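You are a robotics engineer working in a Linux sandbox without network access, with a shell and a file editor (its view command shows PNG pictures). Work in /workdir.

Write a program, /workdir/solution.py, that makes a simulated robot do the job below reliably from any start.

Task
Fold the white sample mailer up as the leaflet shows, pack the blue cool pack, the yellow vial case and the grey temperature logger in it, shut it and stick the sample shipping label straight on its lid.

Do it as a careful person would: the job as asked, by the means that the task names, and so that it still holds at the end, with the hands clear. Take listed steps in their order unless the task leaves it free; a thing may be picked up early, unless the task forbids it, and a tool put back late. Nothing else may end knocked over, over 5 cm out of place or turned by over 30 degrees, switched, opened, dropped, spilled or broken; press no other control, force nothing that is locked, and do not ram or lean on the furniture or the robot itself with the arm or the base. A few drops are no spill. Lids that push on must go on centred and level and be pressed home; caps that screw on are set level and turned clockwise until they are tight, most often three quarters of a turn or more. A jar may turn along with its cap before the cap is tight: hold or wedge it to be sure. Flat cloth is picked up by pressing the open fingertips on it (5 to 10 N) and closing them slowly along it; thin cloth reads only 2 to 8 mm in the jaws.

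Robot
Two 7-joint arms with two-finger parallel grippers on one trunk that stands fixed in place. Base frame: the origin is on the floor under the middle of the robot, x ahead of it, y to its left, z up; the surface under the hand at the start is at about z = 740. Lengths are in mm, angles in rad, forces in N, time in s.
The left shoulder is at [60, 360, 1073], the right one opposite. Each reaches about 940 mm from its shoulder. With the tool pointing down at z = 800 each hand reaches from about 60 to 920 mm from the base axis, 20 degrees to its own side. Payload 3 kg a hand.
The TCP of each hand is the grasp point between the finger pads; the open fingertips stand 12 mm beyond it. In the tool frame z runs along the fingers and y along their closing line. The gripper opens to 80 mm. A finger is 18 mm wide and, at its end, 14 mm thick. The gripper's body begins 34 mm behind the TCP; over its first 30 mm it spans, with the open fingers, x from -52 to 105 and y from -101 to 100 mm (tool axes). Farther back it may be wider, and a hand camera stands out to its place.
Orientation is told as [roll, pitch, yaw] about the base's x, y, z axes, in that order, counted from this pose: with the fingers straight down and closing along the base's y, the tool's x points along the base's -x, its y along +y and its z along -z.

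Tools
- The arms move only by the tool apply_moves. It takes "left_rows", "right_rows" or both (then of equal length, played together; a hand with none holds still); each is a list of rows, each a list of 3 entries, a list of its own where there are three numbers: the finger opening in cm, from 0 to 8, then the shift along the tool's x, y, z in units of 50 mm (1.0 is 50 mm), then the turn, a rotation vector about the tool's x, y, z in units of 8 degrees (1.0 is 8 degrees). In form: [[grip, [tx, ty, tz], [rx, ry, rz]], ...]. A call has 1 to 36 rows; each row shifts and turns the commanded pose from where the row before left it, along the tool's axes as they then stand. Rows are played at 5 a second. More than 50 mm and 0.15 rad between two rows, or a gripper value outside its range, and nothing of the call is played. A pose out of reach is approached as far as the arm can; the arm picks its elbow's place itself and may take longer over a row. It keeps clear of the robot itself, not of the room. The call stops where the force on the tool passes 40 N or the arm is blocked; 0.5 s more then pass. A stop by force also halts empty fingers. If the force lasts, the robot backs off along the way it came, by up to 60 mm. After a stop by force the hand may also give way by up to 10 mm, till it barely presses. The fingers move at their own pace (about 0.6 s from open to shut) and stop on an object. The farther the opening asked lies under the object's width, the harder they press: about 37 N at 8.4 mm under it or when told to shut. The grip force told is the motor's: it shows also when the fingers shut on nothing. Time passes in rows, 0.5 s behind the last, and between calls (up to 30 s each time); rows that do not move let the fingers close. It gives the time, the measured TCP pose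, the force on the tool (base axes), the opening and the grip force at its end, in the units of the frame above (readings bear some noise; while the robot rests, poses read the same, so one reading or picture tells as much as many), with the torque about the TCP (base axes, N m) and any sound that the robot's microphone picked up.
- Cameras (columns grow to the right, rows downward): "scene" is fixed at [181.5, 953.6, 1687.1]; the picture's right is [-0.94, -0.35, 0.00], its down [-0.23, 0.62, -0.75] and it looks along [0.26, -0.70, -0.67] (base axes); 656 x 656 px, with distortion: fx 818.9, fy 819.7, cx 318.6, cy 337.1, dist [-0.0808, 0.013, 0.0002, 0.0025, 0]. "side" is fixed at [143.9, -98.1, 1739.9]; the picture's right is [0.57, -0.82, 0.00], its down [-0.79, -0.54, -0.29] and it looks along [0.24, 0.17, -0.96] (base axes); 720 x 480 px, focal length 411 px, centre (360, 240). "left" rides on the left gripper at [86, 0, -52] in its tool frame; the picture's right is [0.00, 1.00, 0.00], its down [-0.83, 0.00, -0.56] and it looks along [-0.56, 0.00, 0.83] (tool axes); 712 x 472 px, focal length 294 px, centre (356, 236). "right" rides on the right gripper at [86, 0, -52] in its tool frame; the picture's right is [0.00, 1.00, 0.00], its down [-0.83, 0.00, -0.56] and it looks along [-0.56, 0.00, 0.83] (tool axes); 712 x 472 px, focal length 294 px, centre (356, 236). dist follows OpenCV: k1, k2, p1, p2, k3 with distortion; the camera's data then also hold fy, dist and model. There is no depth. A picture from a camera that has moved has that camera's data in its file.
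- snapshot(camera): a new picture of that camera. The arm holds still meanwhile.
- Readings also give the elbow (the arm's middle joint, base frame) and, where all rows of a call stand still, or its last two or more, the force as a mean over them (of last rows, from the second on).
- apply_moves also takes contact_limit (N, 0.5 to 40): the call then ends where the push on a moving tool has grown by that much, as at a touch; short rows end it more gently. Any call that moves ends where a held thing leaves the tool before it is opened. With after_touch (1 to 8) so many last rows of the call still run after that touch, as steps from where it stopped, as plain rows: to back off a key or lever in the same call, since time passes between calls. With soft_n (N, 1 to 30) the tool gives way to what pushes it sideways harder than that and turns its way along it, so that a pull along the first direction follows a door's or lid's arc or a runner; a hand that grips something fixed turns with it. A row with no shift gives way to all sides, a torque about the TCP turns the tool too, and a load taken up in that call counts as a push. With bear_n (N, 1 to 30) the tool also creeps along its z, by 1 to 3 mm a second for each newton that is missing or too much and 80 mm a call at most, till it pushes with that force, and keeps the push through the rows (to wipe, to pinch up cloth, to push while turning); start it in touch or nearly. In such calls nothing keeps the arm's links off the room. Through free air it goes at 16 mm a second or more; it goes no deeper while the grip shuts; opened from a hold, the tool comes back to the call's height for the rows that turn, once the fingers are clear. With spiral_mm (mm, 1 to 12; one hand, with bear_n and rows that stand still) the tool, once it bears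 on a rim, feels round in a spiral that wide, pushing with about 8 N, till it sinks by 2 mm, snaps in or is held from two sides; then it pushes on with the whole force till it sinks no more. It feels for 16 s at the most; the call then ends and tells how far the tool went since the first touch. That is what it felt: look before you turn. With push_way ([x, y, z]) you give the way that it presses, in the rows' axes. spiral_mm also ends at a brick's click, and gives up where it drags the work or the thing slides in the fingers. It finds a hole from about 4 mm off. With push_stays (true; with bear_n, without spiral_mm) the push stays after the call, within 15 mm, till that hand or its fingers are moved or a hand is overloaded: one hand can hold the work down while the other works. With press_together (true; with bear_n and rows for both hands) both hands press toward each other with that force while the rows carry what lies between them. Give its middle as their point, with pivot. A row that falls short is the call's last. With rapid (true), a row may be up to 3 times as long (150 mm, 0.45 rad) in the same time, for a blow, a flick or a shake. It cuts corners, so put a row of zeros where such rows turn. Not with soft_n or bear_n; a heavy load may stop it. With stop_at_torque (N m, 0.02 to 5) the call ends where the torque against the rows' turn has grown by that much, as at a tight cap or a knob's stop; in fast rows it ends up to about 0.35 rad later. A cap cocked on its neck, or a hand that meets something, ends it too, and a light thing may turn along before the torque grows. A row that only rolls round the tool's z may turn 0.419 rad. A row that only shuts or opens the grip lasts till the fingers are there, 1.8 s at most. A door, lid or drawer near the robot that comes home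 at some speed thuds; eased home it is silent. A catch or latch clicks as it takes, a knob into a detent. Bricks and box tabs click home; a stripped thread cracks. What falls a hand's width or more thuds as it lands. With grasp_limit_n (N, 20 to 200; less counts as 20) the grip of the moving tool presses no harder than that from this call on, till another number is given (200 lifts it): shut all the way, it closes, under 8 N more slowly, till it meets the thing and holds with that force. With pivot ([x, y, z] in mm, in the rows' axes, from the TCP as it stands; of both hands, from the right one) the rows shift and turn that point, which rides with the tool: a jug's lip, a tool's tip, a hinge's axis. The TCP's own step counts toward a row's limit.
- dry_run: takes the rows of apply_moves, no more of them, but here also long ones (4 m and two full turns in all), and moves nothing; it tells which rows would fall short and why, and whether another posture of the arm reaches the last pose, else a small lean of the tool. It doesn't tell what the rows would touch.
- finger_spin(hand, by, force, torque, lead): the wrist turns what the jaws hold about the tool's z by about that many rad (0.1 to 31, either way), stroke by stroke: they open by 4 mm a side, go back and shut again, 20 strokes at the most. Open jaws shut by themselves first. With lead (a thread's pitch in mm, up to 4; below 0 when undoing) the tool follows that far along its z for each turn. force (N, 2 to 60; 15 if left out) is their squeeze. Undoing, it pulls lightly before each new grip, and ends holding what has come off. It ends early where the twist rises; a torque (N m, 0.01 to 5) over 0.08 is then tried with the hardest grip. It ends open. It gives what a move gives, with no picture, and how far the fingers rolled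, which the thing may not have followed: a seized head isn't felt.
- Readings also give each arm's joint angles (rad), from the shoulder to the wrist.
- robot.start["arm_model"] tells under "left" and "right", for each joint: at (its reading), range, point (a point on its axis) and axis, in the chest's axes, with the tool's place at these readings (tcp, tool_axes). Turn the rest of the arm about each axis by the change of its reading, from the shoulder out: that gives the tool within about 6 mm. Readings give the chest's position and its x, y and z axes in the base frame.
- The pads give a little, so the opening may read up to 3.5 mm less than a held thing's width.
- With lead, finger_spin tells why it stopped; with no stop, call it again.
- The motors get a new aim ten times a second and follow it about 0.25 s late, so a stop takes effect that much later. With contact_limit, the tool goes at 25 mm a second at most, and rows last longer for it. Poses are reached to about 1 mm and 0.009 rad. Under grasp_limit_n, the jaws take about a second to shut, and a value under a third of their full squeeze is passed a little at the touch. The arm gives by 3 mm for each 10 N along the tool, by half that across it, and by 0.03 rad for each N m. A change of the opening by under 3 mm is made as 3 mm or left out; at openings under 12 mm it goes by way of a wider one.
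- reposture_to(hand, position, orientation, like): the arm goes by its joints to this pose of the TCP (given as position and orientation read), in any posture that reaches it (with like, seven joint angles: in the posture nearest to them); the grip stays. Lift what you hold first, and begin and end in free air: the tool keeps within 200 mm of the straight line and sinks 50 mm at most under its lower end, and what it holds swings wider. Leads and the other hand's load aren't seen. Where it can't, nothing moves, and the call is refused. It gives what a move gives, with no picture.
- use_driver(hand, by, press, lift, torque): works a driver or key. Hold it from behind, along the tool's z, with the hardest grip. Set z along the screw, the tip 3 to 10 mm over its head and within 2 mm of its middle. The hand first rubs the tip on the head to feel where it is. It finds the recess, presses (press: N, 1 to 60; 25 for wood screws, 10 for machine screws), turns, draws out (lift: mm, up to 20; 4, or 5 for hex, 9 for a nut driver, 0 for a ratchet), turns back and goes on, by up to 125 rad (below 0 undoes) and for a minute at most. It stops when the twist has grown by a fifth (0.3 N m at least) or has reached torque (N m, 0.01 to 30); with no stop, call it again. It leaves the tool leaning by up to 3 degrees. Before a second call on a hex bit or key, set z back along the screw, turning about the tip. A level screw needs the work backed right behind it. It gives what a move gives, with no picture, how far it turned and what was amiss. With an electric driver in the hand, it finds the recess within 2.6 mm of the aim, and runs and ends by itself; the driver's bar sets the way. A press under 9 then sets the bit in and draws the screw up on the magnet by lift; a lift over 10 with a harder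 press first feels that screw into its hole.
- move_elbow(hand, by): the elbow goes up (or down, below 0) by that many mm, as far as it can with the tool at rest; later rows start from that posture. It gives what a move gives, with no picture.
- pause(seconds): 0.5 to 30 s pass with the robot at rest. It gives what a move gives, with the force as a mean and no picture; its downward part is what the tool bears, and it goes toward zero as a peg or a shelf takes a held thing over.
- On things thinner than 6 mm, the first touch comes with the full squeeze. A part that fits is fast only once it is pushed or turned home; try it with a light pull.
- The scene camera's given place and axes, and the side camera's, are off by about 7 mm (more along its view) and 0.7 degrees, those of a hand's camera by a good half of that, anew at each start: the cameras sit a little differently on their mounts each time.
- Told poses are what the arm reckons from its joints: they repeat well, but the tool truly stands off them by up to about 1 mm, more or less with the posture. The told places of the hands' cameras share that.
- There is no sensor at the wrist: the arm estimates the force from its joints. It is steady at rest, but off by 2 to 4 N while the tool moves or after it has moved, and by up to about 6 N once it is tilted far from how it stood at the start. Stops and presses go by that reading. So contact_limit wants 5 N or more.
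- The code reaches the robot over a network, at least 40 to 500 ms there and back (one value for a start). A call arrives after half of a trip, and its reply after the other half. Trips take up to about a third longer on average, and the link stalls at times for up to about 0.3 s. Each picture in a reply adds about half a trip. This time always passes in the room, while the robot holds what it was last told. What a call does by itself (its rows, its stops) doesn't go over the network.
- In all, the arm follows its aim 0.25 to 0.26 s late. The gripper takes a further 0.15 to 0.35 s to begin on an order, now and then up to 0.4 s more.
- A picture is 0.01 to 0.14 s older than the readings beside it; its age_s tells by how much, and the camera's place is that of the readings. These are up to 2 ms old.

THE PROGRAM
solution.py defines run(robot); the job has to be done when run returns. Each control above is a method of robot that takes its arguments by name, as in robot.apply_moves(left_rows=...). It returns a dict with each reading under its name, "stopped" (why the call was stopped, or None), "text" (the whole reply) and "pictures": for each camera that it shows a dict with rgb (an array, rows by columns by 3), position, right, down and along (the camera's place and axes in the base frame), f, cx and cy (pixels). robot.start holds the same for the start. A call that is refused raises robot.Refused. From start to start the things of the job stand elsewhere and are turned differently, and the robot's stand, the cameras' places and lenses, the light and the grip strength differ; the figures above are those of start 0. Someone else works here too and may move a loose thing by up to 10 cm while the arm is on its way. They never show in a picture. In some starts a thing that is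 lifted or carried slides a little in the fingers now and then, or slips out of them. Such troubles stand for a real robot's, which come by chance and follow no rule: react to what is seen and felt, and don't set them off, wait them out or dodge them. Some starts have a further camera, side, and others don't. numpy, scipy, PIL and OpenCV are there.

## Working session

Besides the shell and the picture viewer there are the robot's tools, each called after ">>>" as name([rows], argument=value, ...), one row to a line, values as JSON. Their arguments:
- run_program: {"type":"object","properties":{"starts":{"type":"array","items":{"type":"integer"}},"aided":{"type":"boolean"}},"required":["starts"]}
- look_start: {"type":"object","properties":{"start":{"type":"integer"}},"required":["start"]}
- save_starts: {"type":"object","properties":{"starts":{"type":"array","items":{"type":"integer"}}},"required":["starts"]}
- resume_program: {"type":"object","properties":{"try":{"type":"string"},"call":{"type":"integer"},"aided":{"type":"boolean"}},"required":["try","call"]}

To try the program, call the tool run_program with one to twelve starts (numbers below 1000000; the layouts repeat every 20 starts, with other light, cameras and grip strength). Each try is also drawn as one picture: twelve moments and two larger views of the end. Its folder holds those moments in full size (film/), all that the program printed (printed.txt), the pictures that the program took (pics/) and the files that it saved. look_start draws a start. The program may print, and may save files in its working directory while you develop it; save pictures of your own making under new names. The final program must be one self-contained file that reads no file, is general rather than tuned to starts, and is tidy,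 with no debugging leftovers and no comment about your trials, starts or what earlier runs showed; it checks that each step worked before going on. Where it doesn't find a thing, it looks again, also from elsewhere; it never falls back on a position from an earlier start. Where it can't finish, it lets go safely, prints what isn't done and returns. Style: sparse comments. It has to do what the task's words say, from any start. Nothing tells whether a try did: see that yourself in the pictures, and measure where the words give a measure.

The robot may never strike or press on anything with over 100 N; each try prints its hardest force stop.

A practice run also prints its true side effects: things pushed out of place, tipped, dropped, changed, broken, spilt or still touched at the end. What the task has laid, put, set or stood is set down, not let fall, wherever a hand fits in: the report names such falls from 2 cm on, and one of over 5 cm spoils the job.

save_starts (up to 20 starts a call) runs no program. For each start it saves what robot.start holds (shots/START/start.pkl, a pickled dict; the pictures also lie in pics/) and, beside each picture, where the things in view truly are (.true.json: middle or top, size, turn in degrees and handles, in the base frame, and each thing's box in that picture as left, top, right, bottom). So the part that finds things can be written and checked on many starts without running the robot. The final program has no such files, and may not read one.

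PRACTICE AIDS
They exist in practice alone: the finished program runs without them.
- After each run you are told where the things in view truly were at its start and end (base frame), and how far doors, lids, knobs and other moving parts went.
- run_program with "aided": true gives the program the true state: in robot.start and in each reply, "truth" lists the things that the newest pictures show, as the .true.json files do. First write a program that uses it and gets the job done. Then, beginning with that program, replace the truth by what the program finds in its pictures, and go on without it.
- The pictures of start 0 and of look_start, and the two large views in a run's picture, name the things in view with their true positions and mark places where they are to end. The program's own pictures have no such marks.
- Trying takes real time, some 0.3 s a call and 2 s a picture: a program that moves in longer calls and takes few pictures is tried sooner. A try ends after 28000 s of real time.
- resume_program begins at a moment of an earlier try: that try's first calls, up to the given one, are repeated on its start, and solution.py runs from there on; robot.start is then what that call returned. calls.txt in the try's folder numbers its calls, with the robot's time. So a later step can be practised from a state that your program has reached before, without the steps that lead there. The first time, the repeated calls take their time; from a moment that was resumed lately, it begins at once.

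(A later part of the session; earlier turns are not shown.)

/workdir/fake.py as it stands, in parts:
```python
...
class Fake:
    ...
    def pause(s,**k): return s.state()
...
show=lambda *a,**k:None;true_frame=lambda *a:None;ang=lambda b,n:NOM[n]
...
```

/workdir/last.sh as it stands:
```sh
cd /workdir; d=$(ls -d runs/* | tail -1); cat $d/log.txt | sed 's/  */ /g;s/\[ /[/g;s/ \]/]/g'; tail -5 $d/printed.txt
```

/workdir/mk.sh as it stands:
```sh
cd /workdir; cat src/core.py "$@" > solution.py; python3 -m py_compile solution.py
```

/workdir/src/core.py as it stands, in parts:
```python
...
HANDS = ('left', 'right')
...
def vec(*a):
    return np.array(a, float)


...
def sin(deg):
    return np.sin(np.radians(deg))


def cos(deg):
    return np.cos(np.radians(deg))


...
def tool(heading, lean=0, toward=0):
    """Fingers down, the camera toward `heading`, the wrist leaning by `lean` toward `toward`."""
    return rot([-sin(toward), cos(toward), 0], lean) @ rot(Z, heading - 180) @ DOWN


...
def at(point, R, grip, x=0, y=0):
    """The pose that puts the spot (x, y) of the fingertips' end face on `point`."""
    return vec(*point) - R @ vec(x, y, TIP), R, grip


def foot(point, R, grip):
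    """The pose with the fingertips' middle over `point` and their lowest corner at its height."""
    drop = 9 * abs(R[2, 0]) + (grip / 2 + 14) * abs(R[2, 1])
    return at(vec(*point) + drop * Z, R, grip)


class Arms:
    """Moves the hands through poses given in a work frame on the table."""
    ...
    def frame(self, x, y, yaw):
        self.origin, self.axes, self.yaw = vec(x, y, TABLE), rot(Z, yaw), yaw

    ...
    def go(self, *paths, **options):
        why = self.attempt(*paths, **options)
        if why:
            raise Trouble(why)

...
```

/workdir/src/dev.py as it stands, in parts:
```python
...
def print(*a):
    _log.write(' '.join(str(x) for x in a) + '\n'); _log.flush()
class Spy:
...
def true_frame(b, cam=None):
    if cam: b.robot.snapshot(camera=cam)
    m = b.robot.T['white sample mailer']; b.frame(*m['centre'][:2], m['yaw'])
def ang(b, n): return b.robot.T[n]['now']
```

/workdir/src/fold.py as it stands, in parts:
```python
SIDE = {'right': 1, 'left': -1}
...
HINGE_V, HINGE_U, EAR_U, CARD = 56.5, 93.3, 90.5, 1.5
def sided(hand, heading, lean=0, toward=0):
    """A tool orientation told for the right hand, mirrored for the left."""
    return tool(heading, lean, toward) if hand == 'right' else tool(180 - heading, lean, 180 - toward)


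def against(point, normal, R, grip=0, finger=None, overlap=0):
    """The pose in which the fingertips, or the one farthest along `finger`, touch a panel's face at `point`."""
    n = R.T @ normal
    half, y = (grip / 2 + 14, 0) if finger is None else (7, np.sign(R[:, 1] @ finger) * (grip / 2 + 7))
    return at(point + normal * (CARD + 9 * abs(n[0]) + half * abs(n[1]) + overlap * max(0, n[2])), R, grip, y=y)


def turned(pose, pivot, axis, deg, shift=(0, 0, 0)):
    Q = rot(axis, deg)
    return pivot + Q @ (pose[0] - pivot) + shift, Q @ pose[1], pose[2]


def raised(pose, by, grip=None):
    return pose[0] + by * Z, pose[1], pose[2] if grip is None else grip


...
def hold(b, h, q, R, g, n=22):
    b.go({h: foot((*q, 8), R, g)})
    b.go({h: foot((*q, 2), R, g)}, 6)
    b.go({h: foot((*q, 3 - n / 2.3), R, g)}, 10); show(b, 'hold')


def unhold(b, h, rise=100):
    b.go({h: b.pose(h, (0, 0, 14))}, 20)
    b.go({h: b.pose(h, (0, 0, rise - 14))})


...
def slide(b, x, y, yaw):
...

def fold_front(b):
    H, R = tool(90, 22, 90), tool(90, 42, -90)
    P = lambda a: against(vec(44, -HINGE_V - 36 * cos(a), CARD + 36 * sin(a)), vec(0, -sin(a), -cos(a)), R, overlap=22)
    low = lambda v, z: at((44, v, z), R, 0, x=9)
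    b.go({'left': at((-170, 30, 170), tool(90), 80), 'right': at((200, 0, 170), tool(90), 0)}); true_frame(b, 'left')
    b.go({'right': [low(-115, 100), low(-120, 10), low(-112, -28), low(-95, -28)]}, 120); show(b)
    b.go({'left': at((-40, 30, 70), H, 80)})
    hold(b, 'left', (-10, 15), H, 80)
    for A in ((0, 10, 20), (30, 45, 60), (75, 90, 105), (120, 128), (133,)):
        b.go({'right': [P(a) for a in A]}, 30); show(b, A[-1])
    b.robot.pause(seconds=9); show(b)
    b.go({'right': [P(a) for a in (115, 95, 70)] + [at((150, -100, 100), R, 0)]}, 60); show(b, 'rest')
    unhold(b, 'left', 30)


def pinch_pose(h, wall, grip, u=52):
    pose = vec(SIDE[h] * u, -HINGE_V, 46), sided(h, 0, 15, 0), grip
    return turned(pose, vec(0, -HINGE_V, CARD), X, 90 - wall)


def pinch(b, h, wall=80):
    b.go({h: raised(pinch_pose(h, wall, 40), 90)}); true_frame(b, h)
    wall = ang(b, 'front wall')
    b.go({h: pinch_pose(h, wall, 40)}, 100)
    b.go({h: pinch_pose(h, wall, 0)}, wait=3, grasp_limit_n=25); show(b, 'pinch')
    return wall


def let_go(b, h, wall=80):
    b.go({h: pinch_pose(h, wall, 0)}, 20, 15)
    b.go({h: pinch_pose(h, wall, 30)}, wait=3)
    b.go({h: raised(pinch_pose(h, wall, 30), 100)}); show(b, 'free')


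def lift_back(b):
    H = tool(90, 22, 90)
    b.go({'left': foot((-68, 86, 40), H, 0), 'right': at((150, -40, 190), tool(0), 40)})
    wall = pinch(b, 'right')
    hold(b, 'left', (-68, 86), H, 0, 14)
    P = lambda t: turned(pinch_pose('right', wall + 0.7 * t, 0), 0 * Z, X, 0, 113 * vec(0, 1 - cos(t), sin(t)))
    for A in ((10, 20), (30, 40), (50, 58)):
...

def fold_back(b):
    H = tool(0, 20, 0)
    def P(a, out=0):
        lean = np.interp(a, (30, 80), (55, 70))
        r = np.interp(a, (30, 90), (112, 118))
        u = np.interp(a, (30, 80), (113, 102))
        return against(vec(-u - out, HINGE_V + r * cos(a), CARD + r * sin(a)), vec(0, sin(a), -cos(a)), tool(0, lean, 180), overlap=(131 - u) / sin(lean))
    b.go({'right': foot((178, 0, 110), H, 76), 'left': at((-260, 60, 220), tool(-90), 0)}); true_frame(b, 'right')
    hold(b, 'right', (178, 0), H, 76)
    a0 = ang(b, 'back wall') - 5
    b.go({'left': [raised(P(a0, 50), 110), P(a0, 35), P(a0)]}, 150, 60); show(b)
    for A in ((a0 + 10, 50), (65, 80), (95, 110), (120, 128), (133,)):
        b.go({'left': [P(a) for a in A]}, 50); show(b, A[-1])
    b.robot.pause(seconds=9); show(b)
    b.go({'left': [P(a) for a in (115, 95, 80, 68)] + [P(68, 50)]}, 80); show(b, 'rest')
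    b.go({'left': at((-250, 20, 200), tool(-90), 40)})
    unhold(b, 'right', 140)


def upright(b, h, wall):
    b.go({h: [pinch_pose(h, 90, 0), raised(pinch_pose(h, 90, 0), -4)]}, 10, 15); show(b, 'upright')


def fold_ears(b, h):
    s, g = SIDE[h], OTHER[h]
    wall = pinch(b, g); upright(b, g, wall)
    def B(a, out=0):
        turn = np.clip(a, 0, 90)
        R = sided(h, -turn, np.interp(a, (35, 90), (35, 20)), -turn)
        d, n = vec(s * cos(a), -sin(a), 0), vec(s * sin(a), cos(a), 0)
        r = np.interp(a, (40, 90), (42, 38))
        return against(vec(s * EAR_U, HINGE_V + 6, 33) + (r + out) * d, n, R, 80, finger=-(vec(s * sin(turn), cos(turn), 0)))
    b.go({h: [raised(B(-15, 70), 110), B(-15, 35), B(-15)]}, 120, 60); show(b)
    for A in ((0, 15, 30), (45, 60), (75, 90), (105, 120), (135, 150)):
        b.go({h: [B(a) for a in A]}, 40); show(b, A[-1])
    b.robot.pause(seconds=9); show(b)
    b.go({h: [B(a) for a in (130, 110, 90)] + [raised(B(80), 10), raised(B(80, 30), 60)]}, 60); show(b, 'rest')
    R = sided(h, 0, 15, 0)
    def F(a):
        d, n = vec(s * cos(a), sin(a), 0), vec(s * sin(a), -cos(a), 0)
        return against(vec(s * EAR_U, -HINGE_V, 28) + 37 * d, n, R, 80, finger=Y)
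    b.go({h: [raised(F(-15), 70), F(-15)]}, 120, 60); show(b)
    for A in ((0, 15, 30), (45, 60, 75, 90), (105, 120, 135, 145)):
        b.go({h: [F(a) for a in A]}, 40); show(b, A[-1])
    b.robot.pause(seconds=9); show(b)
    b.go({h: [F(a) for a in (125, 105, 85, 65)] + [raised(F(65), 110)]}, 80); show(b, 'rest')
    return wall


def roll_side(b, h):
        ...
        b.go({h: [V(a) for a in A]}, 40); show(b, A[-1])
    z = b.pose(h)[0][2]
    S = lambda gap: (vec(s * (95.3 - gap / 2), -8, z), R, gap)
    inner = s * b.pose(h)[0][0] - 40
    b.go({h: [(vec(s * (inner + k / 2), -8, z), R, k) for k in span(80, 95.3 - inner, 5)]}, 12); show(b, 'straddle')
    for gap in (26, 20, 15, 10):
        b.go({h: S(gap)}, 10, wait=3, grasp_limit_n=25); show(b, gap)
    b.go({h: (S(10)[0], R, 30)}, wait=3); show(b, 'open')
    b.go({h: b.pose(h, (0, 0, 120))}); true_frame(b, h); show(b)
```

```bash
cd /workdir; python3 - <<'E'
s=open('/workdir/src/fold.py').read()
a=s.index('def fold_front');z=s.index('def fold_back')
s=s[:a]+'''def fold_front(b):
    H, R = tool(90, 22, 90), tool(90, 42, -90)
    P = lambda a: against(vec(-44, -HINGE_V - 36 * cos(a), CARD + 36 * sin(a)), vec(0, -sin(a), -cos(a)), R, overlap=22)
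    low = lambda v, z: at((-44, v, z), R, 0, x=9)
    b.go({'left': at((-200, 0, 170), tool(90), 0), 'right': at((170, 30, 170), tool(90), 80)}); true_frame(b, 'left')
    b.go({'left': [low(-115, 100), low(-120, 10), low(-112, -28), low(-95, -28)]}, 120); show(b)
    b.go({'right': at((60, 30, 70), H, 80)})
    hold(b, 'right', (25, 15), H, 80)
    for A in ((0, 10, 20), (30, 45, 60), (75, 90, 105), (120, 128), (133,)):
        b.go({'left': [P(a) for a in A]}, 30); show(b, A[-1])
    b.robot.pause(seconds=9); show(b)
    b.go({'left': [P(a) for a in (115, 95, 70)] + [at((-120, -100, 110), R, 0)]}, 60); show(b, 'rest')
    unhold(b, 'right', 30)


def pinch_pose(h, wall, grip, u=58):
    pose = vec(SIDE[h] * u, -HINGE_V, 48), sided(h, 0, 27, 0), grip
    return turned(pose, vec(0, -HINGE_V, CARD), X, 90 - wall)


def pinch(b, h, wall=80):
    b.go({h: raised(pinch_pose(h, wall, 40), 90)}); true_frame(b, h)
    wall = ang(b, 'front wall')
    b.go({h: pinch_pose(h, wall, 40)}, 100)
    b.go({h: pinch_pose(h, wall, 0)}, wait=3, grasp_limit_n=25); show(b, 'pinch')
    return wall


def let_go(b, h, wall=80):
    b.go({h: pinch_pose(h, wall, 0)}, 20, 15)
    b.go({h: pinch_pose(h, wall, 30)}, wait=3)
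    b.go({h: raised(pinch_pose(h, wall, 30), 100)}); show(b, 'free')


def lift_back(b):
    H = tool(90, 22, 90)
    b.go({'right': foot((68, 86, 40), H, 0), 'left': at((-190, -40, 170), tool(180), 40)})
    wall = pinch(b, 'left')
    hold(b, 'right', (68, 86), H, 0, 14)
    P = lambda t: turned(pinch_pose('left', wall + 0.7 * t, 0), 0 * Z, X, 0, 113 * vec(0, 1 - cos(t), sin(t)))
    for A in ((10, 20), (30, 40), (50, 58)):
        b.go({'left': [P(t) for t in A]}, 50); show(b, A[-1])
    b.robot.pause(seconds=5)
    b.go({'left': [P(t) for t in (45, 30)]}, 50); show(b)
    b.go({'right': [b.pose('right', (0, 0, 20)), b.pose('right', (60, 10, 80)), b.pose('right', (190, -20, 150))]}, 100); show(b)
    b.go({'left': [P(t) for t in (20, 10, 0)]}, 50); show(b)
    let_go(b, 'left', wall)


'''+s[z:]
s=s.replace('''    wall = pinch(b, g); upright(b, g, wall)
''','''    b.go({h: at((s * 260, 20, 190), sided(h, 0), 80)})
    wall = pinch(b, g)
    if to is not None: carry(b, g, wall, *to)
    upright(b, g, wall)
''').replace('def fold_ears(b, h):','''def carry(b, h, wall, x, y, yaw):
    b.go({h: raised(pinch_pose(h, wall, 0), 2)}, 10)
    b.frame(x, y, yaw)
    b.go({h: raised(pinch_pose(h, wall, 0), 2)}, 60, 15); show(b, 'carried')


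def fold_ears(b, h, to=None):''')
s=s.replace("np.interp(a, (35, 90), (35, 20))","np.interp(a, (35, 90), (25, 10))").replace("HINGE_V + 6, 33)","HINGE_V + 4, np.interp(a, (40, 90), (16, 28)))").replace("(40, 90), (42, 38)","(40, 90), (44, 38)")
open('/workdir/src/fold.py','w').write(s)
E
time python3 fake.py "[(432,20)]" "slide(b,432,20,-90);fold_front(b);lift_back(b);fold_back(b);b.frame(530,60,-90);w=fold_ears(b,'left');let_go(b,'right');fold_ears(b,'right');roll_side(b,'right');let_go(b,'left');b.go({'left':park(b,'left')});pinch(b,'right');roll_side(b,'left')"
```

```text
-- 432 20
[432.  20. 740.] -90
lift_back:96 gap 133 (np.float64(0.07), 'left', 4) 
roll_side:196 gap -3  
let_go:89 gap -4  
let_go:90 gap 2  
let_go:91 gap 21  Traceback (most recent call last):
  File "/workdir/fake.py", line 37, in <module>
    print('--',x,y);b=Arms(Fake());b.frame(x,y,-90);exec(sys.argv[2])
                                                    ~~~~^^^^^^^^^^^^^
  File "<string>", line 1, in <module>
  File "<string>", line 123, in go
  File "<string>", line 142, in attempt
  File "/workdir/fake.py", line 27, in apply_moves
    while f.f_code.co_filename!='steps' or f.f_code.co_name in('go','bear','move','hold','unhold'): f=f.f_back
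          ^^^^^^^^
AttributeError: 'NoneType' object has no attribute 'f_code'

real	0m2.709s
user	0m2.427s
sys	0m0.155s
```

```bash
cd /workdir; python3 - <<'E'
s=open('/workdir/src/fold.py').read()
s=s.replace("b.go({h: b.pose(h, (0, 0, 120))}); true_frame(b, h); show(b)","b.go({h: [b.pose(h, (0, 0, 55)), b.pose(h, (s * 140, 0, 130))]}); true_frame(b, h); show(b)")
open('/workdir/src/fold.py','w').write(s)
s=open('/workdir/fake.py').read()
s=s.replace("while f.f_code.co_filename!='steps' or","while f.f_back and f.f_code.co_filename!='steps' or")
open('/workdir/fake.py','w').write(s)
E
cat >> src/dev.py <<'E'
def run(robot):
    b=Arms(Spy(robot))
    try: true_frame(b); main(b)
    except Trouble as e: show(b,'TROUBLE '+str(e)[:40])
    for c in HANDS: b.robot.snapshot(camera=c)
    show(b,'end'); print(np.round(b.read['left_joint angles'],2),np.round(b.read['right_joint angles'],2))
E
cat > r.py <<'E'
def main(b):
    slide(b,432,20,-90);fold_front(b);lift_back(b);fold_back(b)
E
./mk.sh src/dev.py src/fold.py r.py
```

```text
(no output)
```

>>> run_program(starts=[11], aided=true)

```text
start 11: the program ran to its end; ended at 133 s after 61 calls; force stops 0; side effects: none; picture: runs/029_start11/film.png
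truly, at the start (base frame, mm): white sample mailer middle [461.0, -40.0, 741.0], turned -95.0 degrees; blue cool pack middle [453.0, 276.0, 748.0], turned -2.0 degrees; white sample mailer inside top [465.0, -40.0, 743.0], turned -95.0 degrees; yellow vial case middle [680.0, 150.0, 749.0], turned -160.0 degrees; grey temperature logger middle [466.0, -414.0, 748.0], turned 57.0 degrees; sample shipping label middle [649.0, -354.0, 815.0], turned -106.0 degrees; white sample mailer left back ear middle [553.0, 68.0, 741.0], turned to 0.0 degrees (shut 90.0, open 0.0); white sample mailer left lid wing middle [639.0, 50.0, 741.0], turned to 0.0 degrees (shut 90.0, open 0.0); white sample mailer left inner wall middle [475.0, 146.0, 741.0], turned to 0.0 degrees (shut 90.0, open 0.0); white sample mailer left wall top middle [473.0, 115.0, 741.0], turned to 0.0 degrees (shut 90.0, open 0.0); white sample mailer left outer wall middle [470.0, 82.0, 741.0], turned to -0.0 degrees (shut 90.0, open 0.0); label feeder middle [690.0, -366.0, 777.0], turned -106.0 degrees; white sample mailer right inner wall middle [446.0, -226.0, 741.0], turned to 0.0 degrees (shut 90.0, open 0.0); white sample mailer right wall top middle [448.0, -194.0, 741.0], turned to 0.0 degrees (shut 90.0, open 0.0); white sample mailer right back ear middle [535.0, -161.0, 741.0], turned to 0.0 degrees (shut 90.0, open 0.0); white sample mailer lid middle [630.0, -53.0, 741.0], turned to -0.0 degrees (shut 90.0, open 0.0)
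truly, at the end (base frame, mm): white sample mailer middle [435.0, 20.0, 742.0], turned -90.0 degrees; blue cool pack middle [453.0, 276.0, 748.0], turned -2.0 degrees; white sample mailer inside top [439.0, 20.0, 743.0], turned -90.0 degrees; yellow vial case middle [680.0, 150.0, 749.0], turned -160.0 degrees; grey temperature logger middle [466.0, -414.0, 748.0], turned 57.0 degrees; sample shipping label middle [649.0, -354.0, 815.0], turned -106.0 degrees; white sample mailer right inner wall middle [435.0, -167.0, 742.0], turned to 0.2 degrees (shut 90.0, open 0.0); white sample mailer right wall top middle [435.0, -135.0, 742.0], turned to -0.2 degrees (shut 90.0, open 0.0); white sample mailer right front ear middle [371.0, -95.0, 769.0], turned to -0.0 degrees (shut 90.0, open 0.0); white sample mailer right outer wall middle [435.0, -102.0, 742.0], turned to 0.0 degrees (shut 90.0, open 0.0); white sample mailer right back ear middle [517.0, -95.0, 752.0], turned to 0.3 degrees (shut 90.0, open 0.0); white sample mailer right lid wing middle [597.0, -83.0, 786.0], turned to 0.5 degrees (shut 90.0, open 0.0); white sample mailer left inner wall middle [435.0, 207.0, 742.0], turned to -0.0 degrees (shut 90.0, open 0.0); white sample mailer front wall middle [371.0, 20.0, 770.0], turned to 73.9 degrees (shut 90.0, open 0.0); white sample mailer left wall top middle [435.0, 175.0, 742.0], turned to -0.0 degrees (shut 90.0, open 0.0); white sample mailer back wall middle [519.0, 20.0, 753.0], turned to 23.2 degrees (shut 90.0, open 0.0)
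truly, parts that move: white sample mailer left back ear turns from 90 (shut) to 0 (open) degrees: 0 at the start, -0.2 to 0 on the way, -0.2 at the end; white sample mailer left lid wing turns from 90 (shut) to 0 (open) degrees: 0 at the start, 0 to 3.4 on the way, 1.1 at the end; white sample mailer left inner wall turns from 90 (shut) to 0 (open) degrees: 0 at the start, 0 to 0 on the way, -0 at the end; white sample mailer left wall top turns from 90 (shut) to 0 (open) degrees: 0 at the start, 0 to 0 on the way, -0 at the end; white sample mailer left outer wall turns from 90 (shut) to 0 (open) degrees: -0 at the start, -0 to 0.4 on the way, 0.2 at the end; white sample mailer right inner wall turns from 90 (shut) to 0 (open) degrees: 0 at the start, 0 to 3 on the way, 0.2 at the end; white sample mailer right wall top turns from 90 (shut) to 0 (open) degrees: 0 at the start, -0.2 to 3.2 on the way, -0.2 at the end; white sample mailer right back ear turns from 90 (shut) to 0 (open) degrees: 0 at the start, 0 to 0.3 on the way, 0.3 at the end
```

```bash
cd /workdir; ./last.sh
```

```text
[4 t=6] l[-160.3 70.7 15.1] e[0.7 -0.7 2.2] F[0 -2 5] g0 r[160.2 -71. 15.2] e[-0.7 0.4 2.3] F[1 -2 8] g0 | box [0. 0. 1.] y0.0 t0 
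[5 t=8] l[-154.9 65.3 14.9] e[0.1 -0.1 1.] F[-2 2 3] g0 r[154.4 -64.7 15.3] e[-0.5 0.8 1.4] F[3 -3 5] g0 | box [0. 0. 2.] y0.0 t0 
[6 t=10] l[-216.6 16.9 15.] e[0.7 -0.7 1.1] F[3 4 2] g0 r[103.1 -85.7 15.4] e[0.3 0.1 1.5] F[10 3 7] g0 | box [-56.3 -33. 2.] y5.0 t0 
[433. 19. 740.] -90.0
[12 t=24] l[-43.6 -110.4 -24.6] e[0.4 -0.5 0.3] F[2 -1 -2] g0 | box [0. 0. 2.] y0.0 t0 
[16 t=29 hold] r[24.1 20.5 17.1] e[-0.9 0.9 8.9] F[7 -5 21] g80 | box [-1. 1. 1.] y0.0 t0 
[17 t=31 20] l[-43.6 -106.5 4.] e[0.4 -1.2 -0.4] F[1 -2 -7] g0 r[23.6 23. 17.9] e[-1.4 3.4 9.7] F[5 2 19] g80 | box [-1. 4. 3.] y0.0 t1 bw=1 fw=18
[18 t=33 60] l[-43.5 -93.6 37.] e[0.5 -1.9 0.3] F[-1 -4 -5] g0 r[23.5 23.3 18.4] e[-1.5 3.7 10.2] F[3 3 18] g80 | box [-1. 4. 3.] y0.0 t2 bw=2 fw=48
[19 t=35 105] l[-43.2 -62.7 49.] e[0.8 -1.1 1.9] F[1 -4 -1] g0 r[23.3 23.9 17.2] e[-1.7 4.3 9.] F[2 3 18] g80 | box [-2. 5. 1.] y0.0 t0 fw=98
[20 t=36 128] l[-43.5 -45.8 42.8] e[0.5 -0.8 1.9] F[0 -5 -1] g0 r[23.3 23.9 17.2] e[-1.7 4.3 9.] F[1 3 18] g80 | box [-2. 5. 1.] y0.0 t0 fw=121
[21 t=37 133] l[-43.3 -42.4 40.9] e[0.7 -0.6 2.4] F[0 -4 0] g0 r[23.3 23.9 17.2] e[-1.7 4.3 9.] F[2 3 18] g80 | box [-2. 5. 1.] y0.0 t0 fw=126
[22 t=47] l[-43.3 -42.4 40.9] e[0.7 -0.6 2.4] F[0 -4 0] g0 r[23.3 23.9 17.2] e[-1.7 4.3 9.] F[2 3 18] g80 | box [-2. 5. 1.] y0.0 t0 fw=126
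[23 t=50 rest] l[-119.7 -109.1 120.2] e[0.3 -0.9 1.1] F[3 0 -2] g0 r[23.3 23.9 17.2] e[-1.7 4.3 9.] F[3 4 18] g80 | box [-2. 5. 1.] y0.0 t0 fw=74
[30 t=63 pinch] l[-57.3 -69.8 47.2] e[0.7 -0.6 1.] F[1 1 -1] g3 | box [0. 0. 2.] y0.0 t0 fw=74
[33 t=66 hold] r[67. 91. 17.4] e[-1. 0.4 5.7] F[4 -3 11] g0 | box [0. 1. 2.] y0.0 t0 fw=74
[34 t=68 20] l[-58. -52. 87.4] e[-0. -0.8 0.8] F[1 -2 -2] g3 r[66.5 91.3 18.8] e[-1.5 0.7 7.1] F[3 -2 16] g0 | box [0. 4. 23.] y0.0 t18 bw=14 fw=70 l=4
[35 t=70 40] l[-58.4 -21.4 120.2] e[-0.4 -1.1 0.6] F[-2 -2 -1] g3 r[66.4 91.7 18.9] e[-1.6 1.1 7.2] F[3 -2 15] g0 | box [-1. 13. 40.] y0.0 t37 bw=33 fw=66 l=4
[36 t=72 58] l[-57.7 15.3 140.6] e[0.3 -0.7 1.] F[-2 0 -1] g3 r[66.5 91.9 18.3] e[-1.5 1.3 6.6] F[2 -1 15] g0 | box [-1. 27. 51.] y-1.0 t56 bw=54 fw=59 l=2
[38 t=79] l[-57.1 -37.1 105.7] e[0.9 0.1 1.4] F[0 2 -2] g3 r[67. 91.5 17.6] e[-1. 0.9 5.9] F[2 -1 13] g0 | box [0. 8. 30.] y0.0 t30 bw=29 fw=65
[39 t=82] r[257.2 70.5 162.5] e[-0.8 -0.1 0.8] F[3 2 0] g0 | box [0. 8. 30.] y0.0 t29 bw=29 fw=66
[40 t=85] l[-57.4 -69.7 47.1] e[0.6 -0.5 0.9] F[0 0 2] g3 | box [0. 1. 2.] y0.0 t0 bw=24 fw=74
[43 t=89 free] l[-57.4 -69.7 147.7] e[0.6 -0.5 1.5] F[2 0 -1] g30 | box [0. 0. 1.] y0.0 t0 fw=74
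[48 t=97 hold] r[181.1 -0.3 17.] e[-1.1 -0.3 8.9] F[2 -3 25] g76 | box [0. 0. 2.] y0.0 t0 bw=24 fw=74
[49 t=102] l[-123.2 169.4 23.6] e[-0.1 -1. 1.4] F[0 1 0] g0 r[181.1 -0.3 17.] e[-1.1 -0.3 8.9] F[1 -3 26] g76 | box [0. 0. 2.] y0.0 t0 bw=24
[50 t=104 50] l[-119.1 148.7 79.9] e[0.3 -0.4 1.3] F[0 2 -2] g0 r[181.1 -0.3 17.] e[-1.1 -0.3 8.9] F[2 -3 26] g76 | box [2. -0. 22.] y0.0 t8 bw=30 llw=3 riw=3 row=2 rwt=3
[51 t=107 80] l[-113.8 94.4 118.8] e[-0.2 -0.7 1.1] F[0 0 0] g0 r[181.1 -0.3 17.] e[-1.1 -0.3 8.9] F[2 -3 25] g76 | box [0. 0. 2.] y0.0 t0 bw=23 llw=1
[52 t=109 110] l[-113.6 31.9 124.] e[-0. -0.7 1.4] F[0 1 -1] g0 r[181.1 -0.3 17.] e[-1.1 -0.3 8.9] F[2 -3 25] g76 | box [0. 0. 2.] y0.0 t0 
[53 t=110 128] l[-113.4 -3.3 110.8] e[0.2 -1.1 1.2] F[1 1 0] g0 r[181.1 -0.3 17.] e[-1.1 -0.3 8.9] F[2 -3 26] g76 | box [0. 0. 2.] y0.0 t0 
[54 t=111 133] l[-113.8 -12.6 105.2] e[-0.2 -1.4 1.3] F[2 2 -1] g0 r[181.1 -0.3 17.] e[-1.1 -0.3 8.9] F[2 -4 26] g76 | box [0. 0. 2.] y0.0 t0 
[55 t=121] l[-113.8 -12.6 105.2] e[-0.2 -1.4 1.3] F[2 2 -1] g0 r[181.1 -0.3 17.] e[-1.1 -0.3 8.9] F[2 -4 26] g76 | box [0. 0. 2.] y0.0 t0 
[56 t=124 rest] l[-166.2 119. 106.5] e[-0.3 -1.2 0.9] F[2 1 0] g0 r[181.1 -0.3 17.] e[-1.1 -0.3 8.9] F[2 -3 24] g76 | box [0. 0. 2.] y0.0 t0 llw=1
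[61 t=133 end] r[180.5 0.2 149.8] e[-1.7 0.2 1.7] F[4 1 1] g76 | box [0. 0. 2.] y0.0 t0 bw=23 fw=74
[0.2 -0.2 0. 2.7 0. 0.7 0.2] [0.3 -0. 0.2 2.7 0.8 0.5 -1.8]
```

```bash
cd /workdir; python3 - <<'E'
s=open('/workdir/src/fold.py').read()
s=s.replace("foot((68, 86, 40), H, 0)","foot((70, 98, 40), H, 0)").replace("hold(b, 'right', (68, 86), H, 0, 14)","hold(b, 'right', (70, 98), H, 0, 16)")
s=s.replace("for A in ((10, 20), (30, 40), (50, 58)):","for A in ((10, 20, 30, 40), (50, 60, 70), (78,), (86,)):").replace("b.robot.pause(seconds=5)\n    b.go({'left': [P(t) for t in (45, 30)]}","b.robot.pause(seconds=9)\n    b.go({'left': [P(t) for t in (72, 60, 46)]}")
s=s.replace("[P(t) for t in (20, 10, 0)]","[P(t) for t in (34, 22, 10, 0)]")
s=s.replace('''        lean = np.interp(a, (30, 80), (55, 70))
        r = np.interp(a, (30, 90), (112, 118))
        u = np.interp(a, (30, 80), (113, 102))''','''        lean, u = 72, 101
        r = np.interp(a, (35, 90), (132, 118))''').replace("(178, 0","(168, 0").replace("H = tool(0, 20, 0)","H = tool(0, 24, 0)")
s=s.replace("((a0 + 10, 50), (65, 80), (95, 110), (120, 128), (133,))","((a0 + 10,), (55,), (65,), (80,), (95, 110), (120, 128), (136,))")
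s=s.replace("(120, 128), (133,)):\n        b.go({'left': [P(a) for a in A]}, 30)","(120, 128), (139,)):\n        b.go({'left': [P(a) for a in A]}, 30)")
open('/workdir/src/fold.py','w').write(s)
E
python3 fake.py "[(432,20)]" "lift_back(b);fold_back(b)"; sed -n 22,27p runs/029_start11/calls.txt
cat > r.py <<'E'
def main(b):
    lift_back(b);fold_back(b)
E
./mk.sh src/dev.py src/fold.py r.py
```

```text
-- 432 20
22 46.7 s pause
23 50.5 s apply_moves
24 51.8 s apply_moves
25 52.6 s apply_moves
26 56.6 s apply_moves
27 58.5 s apply_moves
```

>>> resume_program(try="029_start11", call=25, aided=true)

```text
start 11: the program ran to its end; ended at 141 s after 39 calls; force stops 0; side effects: none; picture: runs/030_start11/film.png
truly, at the start (base frame, mm): white sample mailer middle [461.0, -40.0, 741.0], turned -95.0 degrees; blue cool pack middle [453.0, 276.0, 748.0], turned -2.0 degrees; white sample mailer inside top [465.0, -40.0, 743.0], turned -95.0 degrees; yellow vial case middle [680.0, 150.0, 749.0], turned -160.0 degrees; grey temperature logger middle [466.0, -414.0, 748.0], turned 57.0 degrees; sample shipping label middle [649.0, -354.0, 815.0], turned -106.0 degrees; white sample mailer left back ear middle [553.0, 68.0, 741.0], turned to 0.0 degrees (shut 90.0, open 0.0); white sample mailer left lid wing middle [639.0, 50.0, 741.0], turned to 0.0 degrees (shut 90.0, open 0.0); white sample mailer left inner wall middle [475.0, 146.0, 741.0], turned to 0.0 degrees (shut 90.0, open 0.0); white sample mailer left wall top middle [473.0, 115.0, 741.0], turned to 0.0 degrees (shut 90.0, open 0.0); white sample mailer left outer wall middle [470.0, 82.0, 741.0], turned to -0.0 degrees (shut 90.0, open 0.0); label feeder middle [690.0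, -366.0, 777.0], turned -106.0 degrees; white sample mailer right inner wall middle [446.0, -226.0, 741.0], turned to 0.0 degrees (shut 90.0, open 0.0); white sample mailer right wall top middle [448.0, -194.0, 741.0], turned to 0.0 degrees (shut 90.0, open 0.0); white sample mailer right back ear middle [535.0, -161.0, 741.0], turned to 0.0 degrees (shut 90.0, open 0.0); white sample mailer lid middle [630.0, -53.0, 741.0], turned to -0.0 degrees (shut 90.0, open 0.0)
truly, at the end (base frame, mm): white sample mailer middle [436.0, 19.0, 742.0], turned -90.0 degrees; blue cool pack middle [453.0, 276.0, 748.0], turned -2.0 degrees; white sample mailer inside top [440.0, 19.0, 743.0], turned -90.0 degrees; yellow vial case middle [680.0, 150.0, 749.0], turned -160.0 degrees; grey temperature logger middle [466.0, -414.0, 748.0], turned 57.0 degrees; sample shipping label middle [649.0, -354.0, 815.0], turned -106.0 degrees; white sample mailer right lid wing middle [521.0, -84.0, 852.0], turned to 0.7 degrees (shut 90.0, open 0.0); white sample mailer right inner wall middle [437.0, -167.0, 741.0], turned to 0.4 degrees (shut 90.0, open 0.0); white sample mailer right front ear middle [372.0, -96.0, 768.0], turned to 0.0 degrees (shut 90.0, open 0.0); white sample mailer right wall top middle [437.0, -136.0, 742.0], turned to -0.4 degrees (shut 90.0, open 0.0); white sample mailer right back ear middle [501.0, -95.0, 768.0], turned to -1.4 degrees (shut 90.0, open 0.0); white sample mailer right outer wall middle [437.0, -103.0, 742.0], turned to 0.0 degrees (shut 90.0, open 0.0); white sample mailer left lid wing middle [519.0, 123.0, 852.0], turned to 1.5 degrees (shut 90.0, open 0.0); white sample mailer lid middle [520.0, 20.0, 851.0], turned to 1.3 degrees (shut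 90.0, open 0.0); white sample mailer tuck flap middle [539.0, 20.0, 929.0], turned to -0.0 degrees (shut 90.0, open 0.0); white sample mailer front wall middle [372.0, 19.0, 769.0], turned to 73.8 degrees (shut 90.0, open 0.0)
truly, parts that move: white sample mailer left back ear turns from 90 (shut) to 0 (open) degrees: 0 at the start, 0 to 0 on the way, 0 at the end; white sample mailer left lid wing turns from 90 (shut) to 0 (open) degrees: 0 at the start, 0 to 8.5 on the way, 1.5 at the end; white sample mailer left inner wall turns from 90 (shut) to 0 (open) degrees: 0 at the start, 0 to 0 on the way, 0 at the end; white sample mailer left wall top turns from 90 (shut) to 0 (open) degrees: 0 at the start, 0 to 0 on the way, 0 at the end; white sample mailer left outer wall turns from 90 (shut) to 0 (open) degrees: -0 at the start, -0 to 0.4 on the way, 0.1 at the end; white sample mailer right inner wall turns from 90 (shut) to 0 (open) degrees: 0 at the start, 0 to 1 on the way, 0.4 at the end; white sample mailer right wall top turns from 90 (shut) to 0 (open) degrees: 0 at the start, -0.4 to 1.2 on the way, -0.4 at the end; white sample mailer right back ear turns from 90 (shut) to 0 (open) degrees: 0 at the start, -1.4 to 0.6 on the way, -1.4 at the end
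```

```bash
cd /workdir; ./last.sh
```

```text
[5 t=62 pinch] l[-58.3 -68.3 46.1] e[-0.3 0.9 -0.1] F[1 0 -1] g3 | box [0. 2. 2.] y0.0 t0 fw=74
[8 t=66 hold] r[70. 102.9 17.2] e[0. 0.3 6.4] F[8 -5 17] g0 | box [0. 2. 2.] y0.0 t0 fw=74
[9 t=69 40] l[-60.3 -21.3 119.1] e[-2.3 -1. -0.5] F[-5 -3 0] g3 r[69.7 103.9 18.8] e[-0.3 1.3 8.] F[7 -3 19] g0 | box [-2. 14. 42.] y-1.0 t34 bw=26 fw=69 l=8
[10 t=71 70] l[-59.8 41.5 146.3] e[-1.8 -1.7 -0.3] F[-5 -2 2] g3 r[69.6 104. 17.7] e[-0.4 1.4 6.9] F[7 -3 17] g0 | box [-2. 38. 56.] y-1.0 t66 bw=63 fw=58 l=3
[11 t=72 78] l[-59.7 61.9 148.9] e[-1.7 -0.2 0.6] F[-2 -2 1] g3 r[69.6 104. 17.6] e[-0.4 1.4 6.8] F[7 -2 17] g0 | box [-2. 46. 59.] y-1.0 t75 bw=73 fw=54 l=2
[12 t=73 86] l[-59. 80.6 148.3] e[-1. -0.5 0.8] F[-3 -1 2] g3 r[69.6 104. 17.5] e[-0.4 1.4 6.7] F[7 -3 18] g0 | box [-2. 54. 59.] y-1.0 t83 bw=82 fw=52 l=1
[14 t=86] l[-58.1 -8. 127.9] e[-0.1 0.9 0.5] F[-3 2 -2] g3 r[69.7 103.8 17.4] e[-0.3 1.2 6.6] F[7 -2 16] g0 | box [0. 19. 43.] y0.0 t45 bw=45 fw=60 row=1
[15 t=89] r[259.3 81.9 159.8] e[-0.7 -0.7 -1.] F[2 0 0] g0 | box [0. 19. 43.] y0.0 t45 bw=45 fw=61
[16 t=92] l[-57.9 -68.9 46.6] e[0.1 0.3 0.4] F[1 1 1] g3 | box [1. 1. 2.] y0.0 t0 bw=39 fw=74
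[19 t=96 free] l[-57.7 -68.8 146.8] e[0.3 0.4 0.6] F[1 0 -1] g30 | box [1. 1. 1.] y0.0 t0 bw=39 fw=74
[24 t=104 hold] r[172.6 -0.9 17.3] e[-0.4 -0.9 9.] F[3 -8 32] g76 | box [0. 0. 2.] y0.0 t0 bw=39 fw=74
[25 t=110] l[-112.4 179.5 60.5] e[0.3 0.2 0.9] F[1 1 0] g0 r[172.6 -0.8 17.3] e[-0.4 -0.8 9.] F[2 -8 33] g76 | box [0. 0. 2.] y0.0 t0 bw=39
[26 t=111 44.4] l[-111.8 165.9 78.8] e[0.9 -0.3 0.2] F[1 2 -2] g0 r[172.6 -0.8 17.3] e[-0.4 -0.8 9.] F[3 -8 31] g76 | box [0. 0. 3.] y0.0 t1 bw=47 llw=2
[27 t=112 55] l[-112.4 148.8 96.3] e[0.3 0.3 0.5] F[0 1 -2] g0 r[172.6 -0.8 17.3] e[-0.4 -0.8 9.] F[2 -7 31] g76 | box [0. 0. 4.] y0.0 t2 bw=55 llw=4 l=1 row=1
[28 t=114 65] l[-112.2 128.8 109.2] e[0.5 -0.1 0.5] F[1 2 -2] g0 r[172.6 -0.8 17.3] e[-0.4 -0.8 9.] F[3 -8 32] g76 | box [0. 0. 5.] y0.0 t2 bw=64 llw=6 l=2 row=2
[29 t=115 80] l[-111.8 95.2 121.6] e[0.9 -0.4 0.8] F[1 3 -1] g0 r[172.6 -0.8 17.3] e[-0.4 -0.8 9.] F[3 -8 32] g76 | box [0. 0. 7.] y0.0 t3 llw=8 l=4 row=2
[30 t=117 110] l[-111.9 33. 123.2] e[0.8 0.3 1.] F[1 2 -1] g0 r[172.6 -0.8 17.3] e[-0.4 -0.8 9.] F[3 -8 32] g76 | box [0. 0. 10.] y0.0 t4 llw=8 riw=1 row=2 rwt=1
[31 t=119 128] l[-112.5 -2.6 110.] e[0.2 -0.5 0.8] F[1 2 0] g0 r[172.6 -0.8 17.3] e[-0.4 -0.8 9.] F[2 -8 32] g76 | box [0. 0. 2.] y0.0 t0 llw=4 rbe=-1
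[32 t=120 136] l[-112.2 -16.9 100.3] e[0.5 -0.6 0.5] F[0 2 0] g0 r[172.6 -0.8 17.3] e[-0.4 -0.8 9.] F[3 -8 32] g76 | box [0. 0. 2.] y0.0 t0 llw=4 rbe=-1
[33 t=129] l[-112.2 -16.9 100.3] e[0.5 -0.6 0.5] F[0 2 0] g0 r[172.6 -0.8 17.3] e[-0.4 -0.8 9.] F[3 -8 32] g76 | box [0. 0. 2.] y0.0 t0 llw=4 rbe=-1
[34 t=133 rest] l[-162.2 122.4 112.5] e[0.5 -0.2 0.6] F[2 0 -2] g0 r[172.6 -0.7 17.3] e[-0.4 -0.7 9.] F[3 -8 32] g76 | box [0. 0. 2.] y0.0 t0 llw=2 l=1 rbe=-1
[39 t=140 end] r[172.9 -0.7 147.6] e[-0.1 -0.7 -0.7] F[5 1 -1] g76 | box [0. 0. 2.] y0.0 t0 fw=74 llw=2 l=1 rbe=-1
[0.3 -0.2 -0.1 2.7 -0. 0.7 0.2] [0.3 -0. 0.2 2.7 0.9 0.5 -1.9]
```

```bash
cd /workdir; tail -4 runs/030_start11/calls.txt
cat > r.py <<'E'
def main(b):
    w=fold_ears(b,'left',(510,20,-90));let_go(b,'right',w);w=fold_ears(b,'right')
E
./mk.sh src/dev.py src/fold.py r.py
```

```text
61 138.9 s apply_moves
62 140.2 s apply_moves
63 140.3 s snapshot
64 140.5 s snapshot
```

>>> resume_program(try="030_start11", call=62, aided=true)

```text
start 11: the program ran to its end; ended at 266 s after 47 calls; force stops 0; side effects: wm box front is still touched; picture: runs/031_start11/film.png
truly, at the start (base frame, mm): white sample mailer middle [461.0, -40.0, 741.0], turned -95.0 degrees; blue cool pack middle [453.0, 276.0, 748.0], turned -2.0 degrees; white sample mailer inside top [465.0, -40.0, 743.0], turned -95.0 degrees; yellow vial case middle [680.0, 150.0, 749.0], turned -160.0 degrees; grey temperature logger middle [466.0, -414.0, 748.0], turned 57.0 degrees; sample shipping label middle [649.0, -354.0, 815.0], turned -106.0 degrees; white sample mailer left back ear middle [553.0, 68.0, 741.0], turned to 0.0 degrees (shut 90.0, open 0.0); white sample mailer left lid wing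 middle [639.0, 50.0, 741.0], turned to 0.0 degrees (shut 90.0, open 0.0); white sample mailer left inner wall middle [475.0, 146.0, 741.0], turned to 0.0 degrees (shut 90.0, open 0.0); white sample mailer left wall top middle [473.0, 115.0, 741.0], turned to 0.0 degrees (shut 90.0, open 0.0); white sample mailer left outer wall middle [470.0, 82.0, 741.0], turned to -0.0 degrees (shut 90.0, open 0.0); label feeder middle [690.0, -366.0, 777.0], turned -106.0 degrees; white sample mailer right inner wall middle [446.0, -226.0, 741.0], turned to 0.0 degrees (shut 90.0, open 0.0); white sample mailer right wall top middle [448.0, -194.0, 741.0], turned to 0.0 degrees (shut 90.0, open 0.0); white sample mailer right back ear middle [535.0, -161.0, 741.0], turned to 0.0 degrees (shut 90.0, open 0.0); white sample mailer lid middle [630.0, -53.0, 741.0], turned to -0.0 degrees (shut 90.0, open 0.0)
truly, at the end (base frame, mm): white sample mailer middle [512.0, 21.0, 741.0], turned -90.0 degrees; blue cool pack middle [453.0, 276.0, 748.0], turned -2.0 degrees; white sample mailer inside top [516.0, 21.0, 743.0], turned -90.0 degrees; yellow vial case middle [658.0, 123.0, 749.0], turned -159.0 degrees; grey temperature logger middle [466.0, -414.0, 748.0], turned 57.0 degrees; sample shipping label middle [649.0, -354.0, 815.0], turned -106.0 degrees; white sample mailer left front ear middle [480.0, 113.0, 769.0], turned to 86.0 degrees (shut 90.0, open 0.0); white sample mailer front wall middle [455.0, 21.0, 770.0], turned to 89.6 degrees (shut 90.0, open 0.0); white sample mailer left outer wall middle [512.0, 144.0, 742.0], turned to 0.1 degrees (shut 90.0, open 0.0); white sample mailer left back ear middle [555.0, 114.0, 776.0], turned to 83.0 degrees (shut 90.0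, open 0.0); white sample mailer left wall top middle [512.0, 176.0, 742.0], turned to 0.0 degrees (shut 90.0, open 0.0); white sample mailer right front ear middle [480.0, -71.0, 769.0], turned to 84.0 degrees (shut 90.0, open 0.0); white sample mailer back wall middle [578.0, 21.0, 769.0], turned to 69.7 degrees (shut 90.0, open 0.0); white sample mailer left inner wall middle [512.0, 208.0, 742.0], turned to -0.0 degrees (shut 90.0, open 0.0); white sample mailer right outer wall middle [512.0, -102.0, 742.0], turned to 0.2 degrees (shut 90.0, open 0.0); white sample mailer right back ear middle [554.0, -71.0, 776.0], turned to 85.3 degrees (shut 90.0, open 0.0)
truly, parts that move: white sample mailer left back ear turns from 90 (shut) to 0 (open) degrees: 0 at the start, 0 to 141.4 on the way, 83 at the end; white sample mailer left lid wing turns from 90 (shut) to 0 (open) degrees: 0 at the start, 0 to 8.5 on the way, 1.4 at the end; white sample mailer left inner wall turns from 90 (shut) to 0 (open) degrees: 0 at the start, 0 to 0 on the way, -0 at the end; white sample mailer left wall top turns from 90 (shut) to 0 (open) degrees: 0 at the start, 0 to 0 on the way, 0 at the end; white sample mailer left outer wall turns from 90 (shut) to 0 (open) degrees: -0 at the start, -0 to 0.4 on the way, 0.1 at the end; white sample mailer right inner wall turns from 90 (shut) to 0 (open) degrees: 0 at the start, 0 to 1 on the way, 0.4 at the end; white sample mailer right wall top turns from 90 (shut) to 0 (open) degrees: 0 at the start, -0.4 to 1.2 on the way, -0.4 at the end; white sample mailer right back ear turns from 90 (shut) to 0 (open) degrees: 0 at the start, -1.4 to 144.2 on the way, 85.3 at the end
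```

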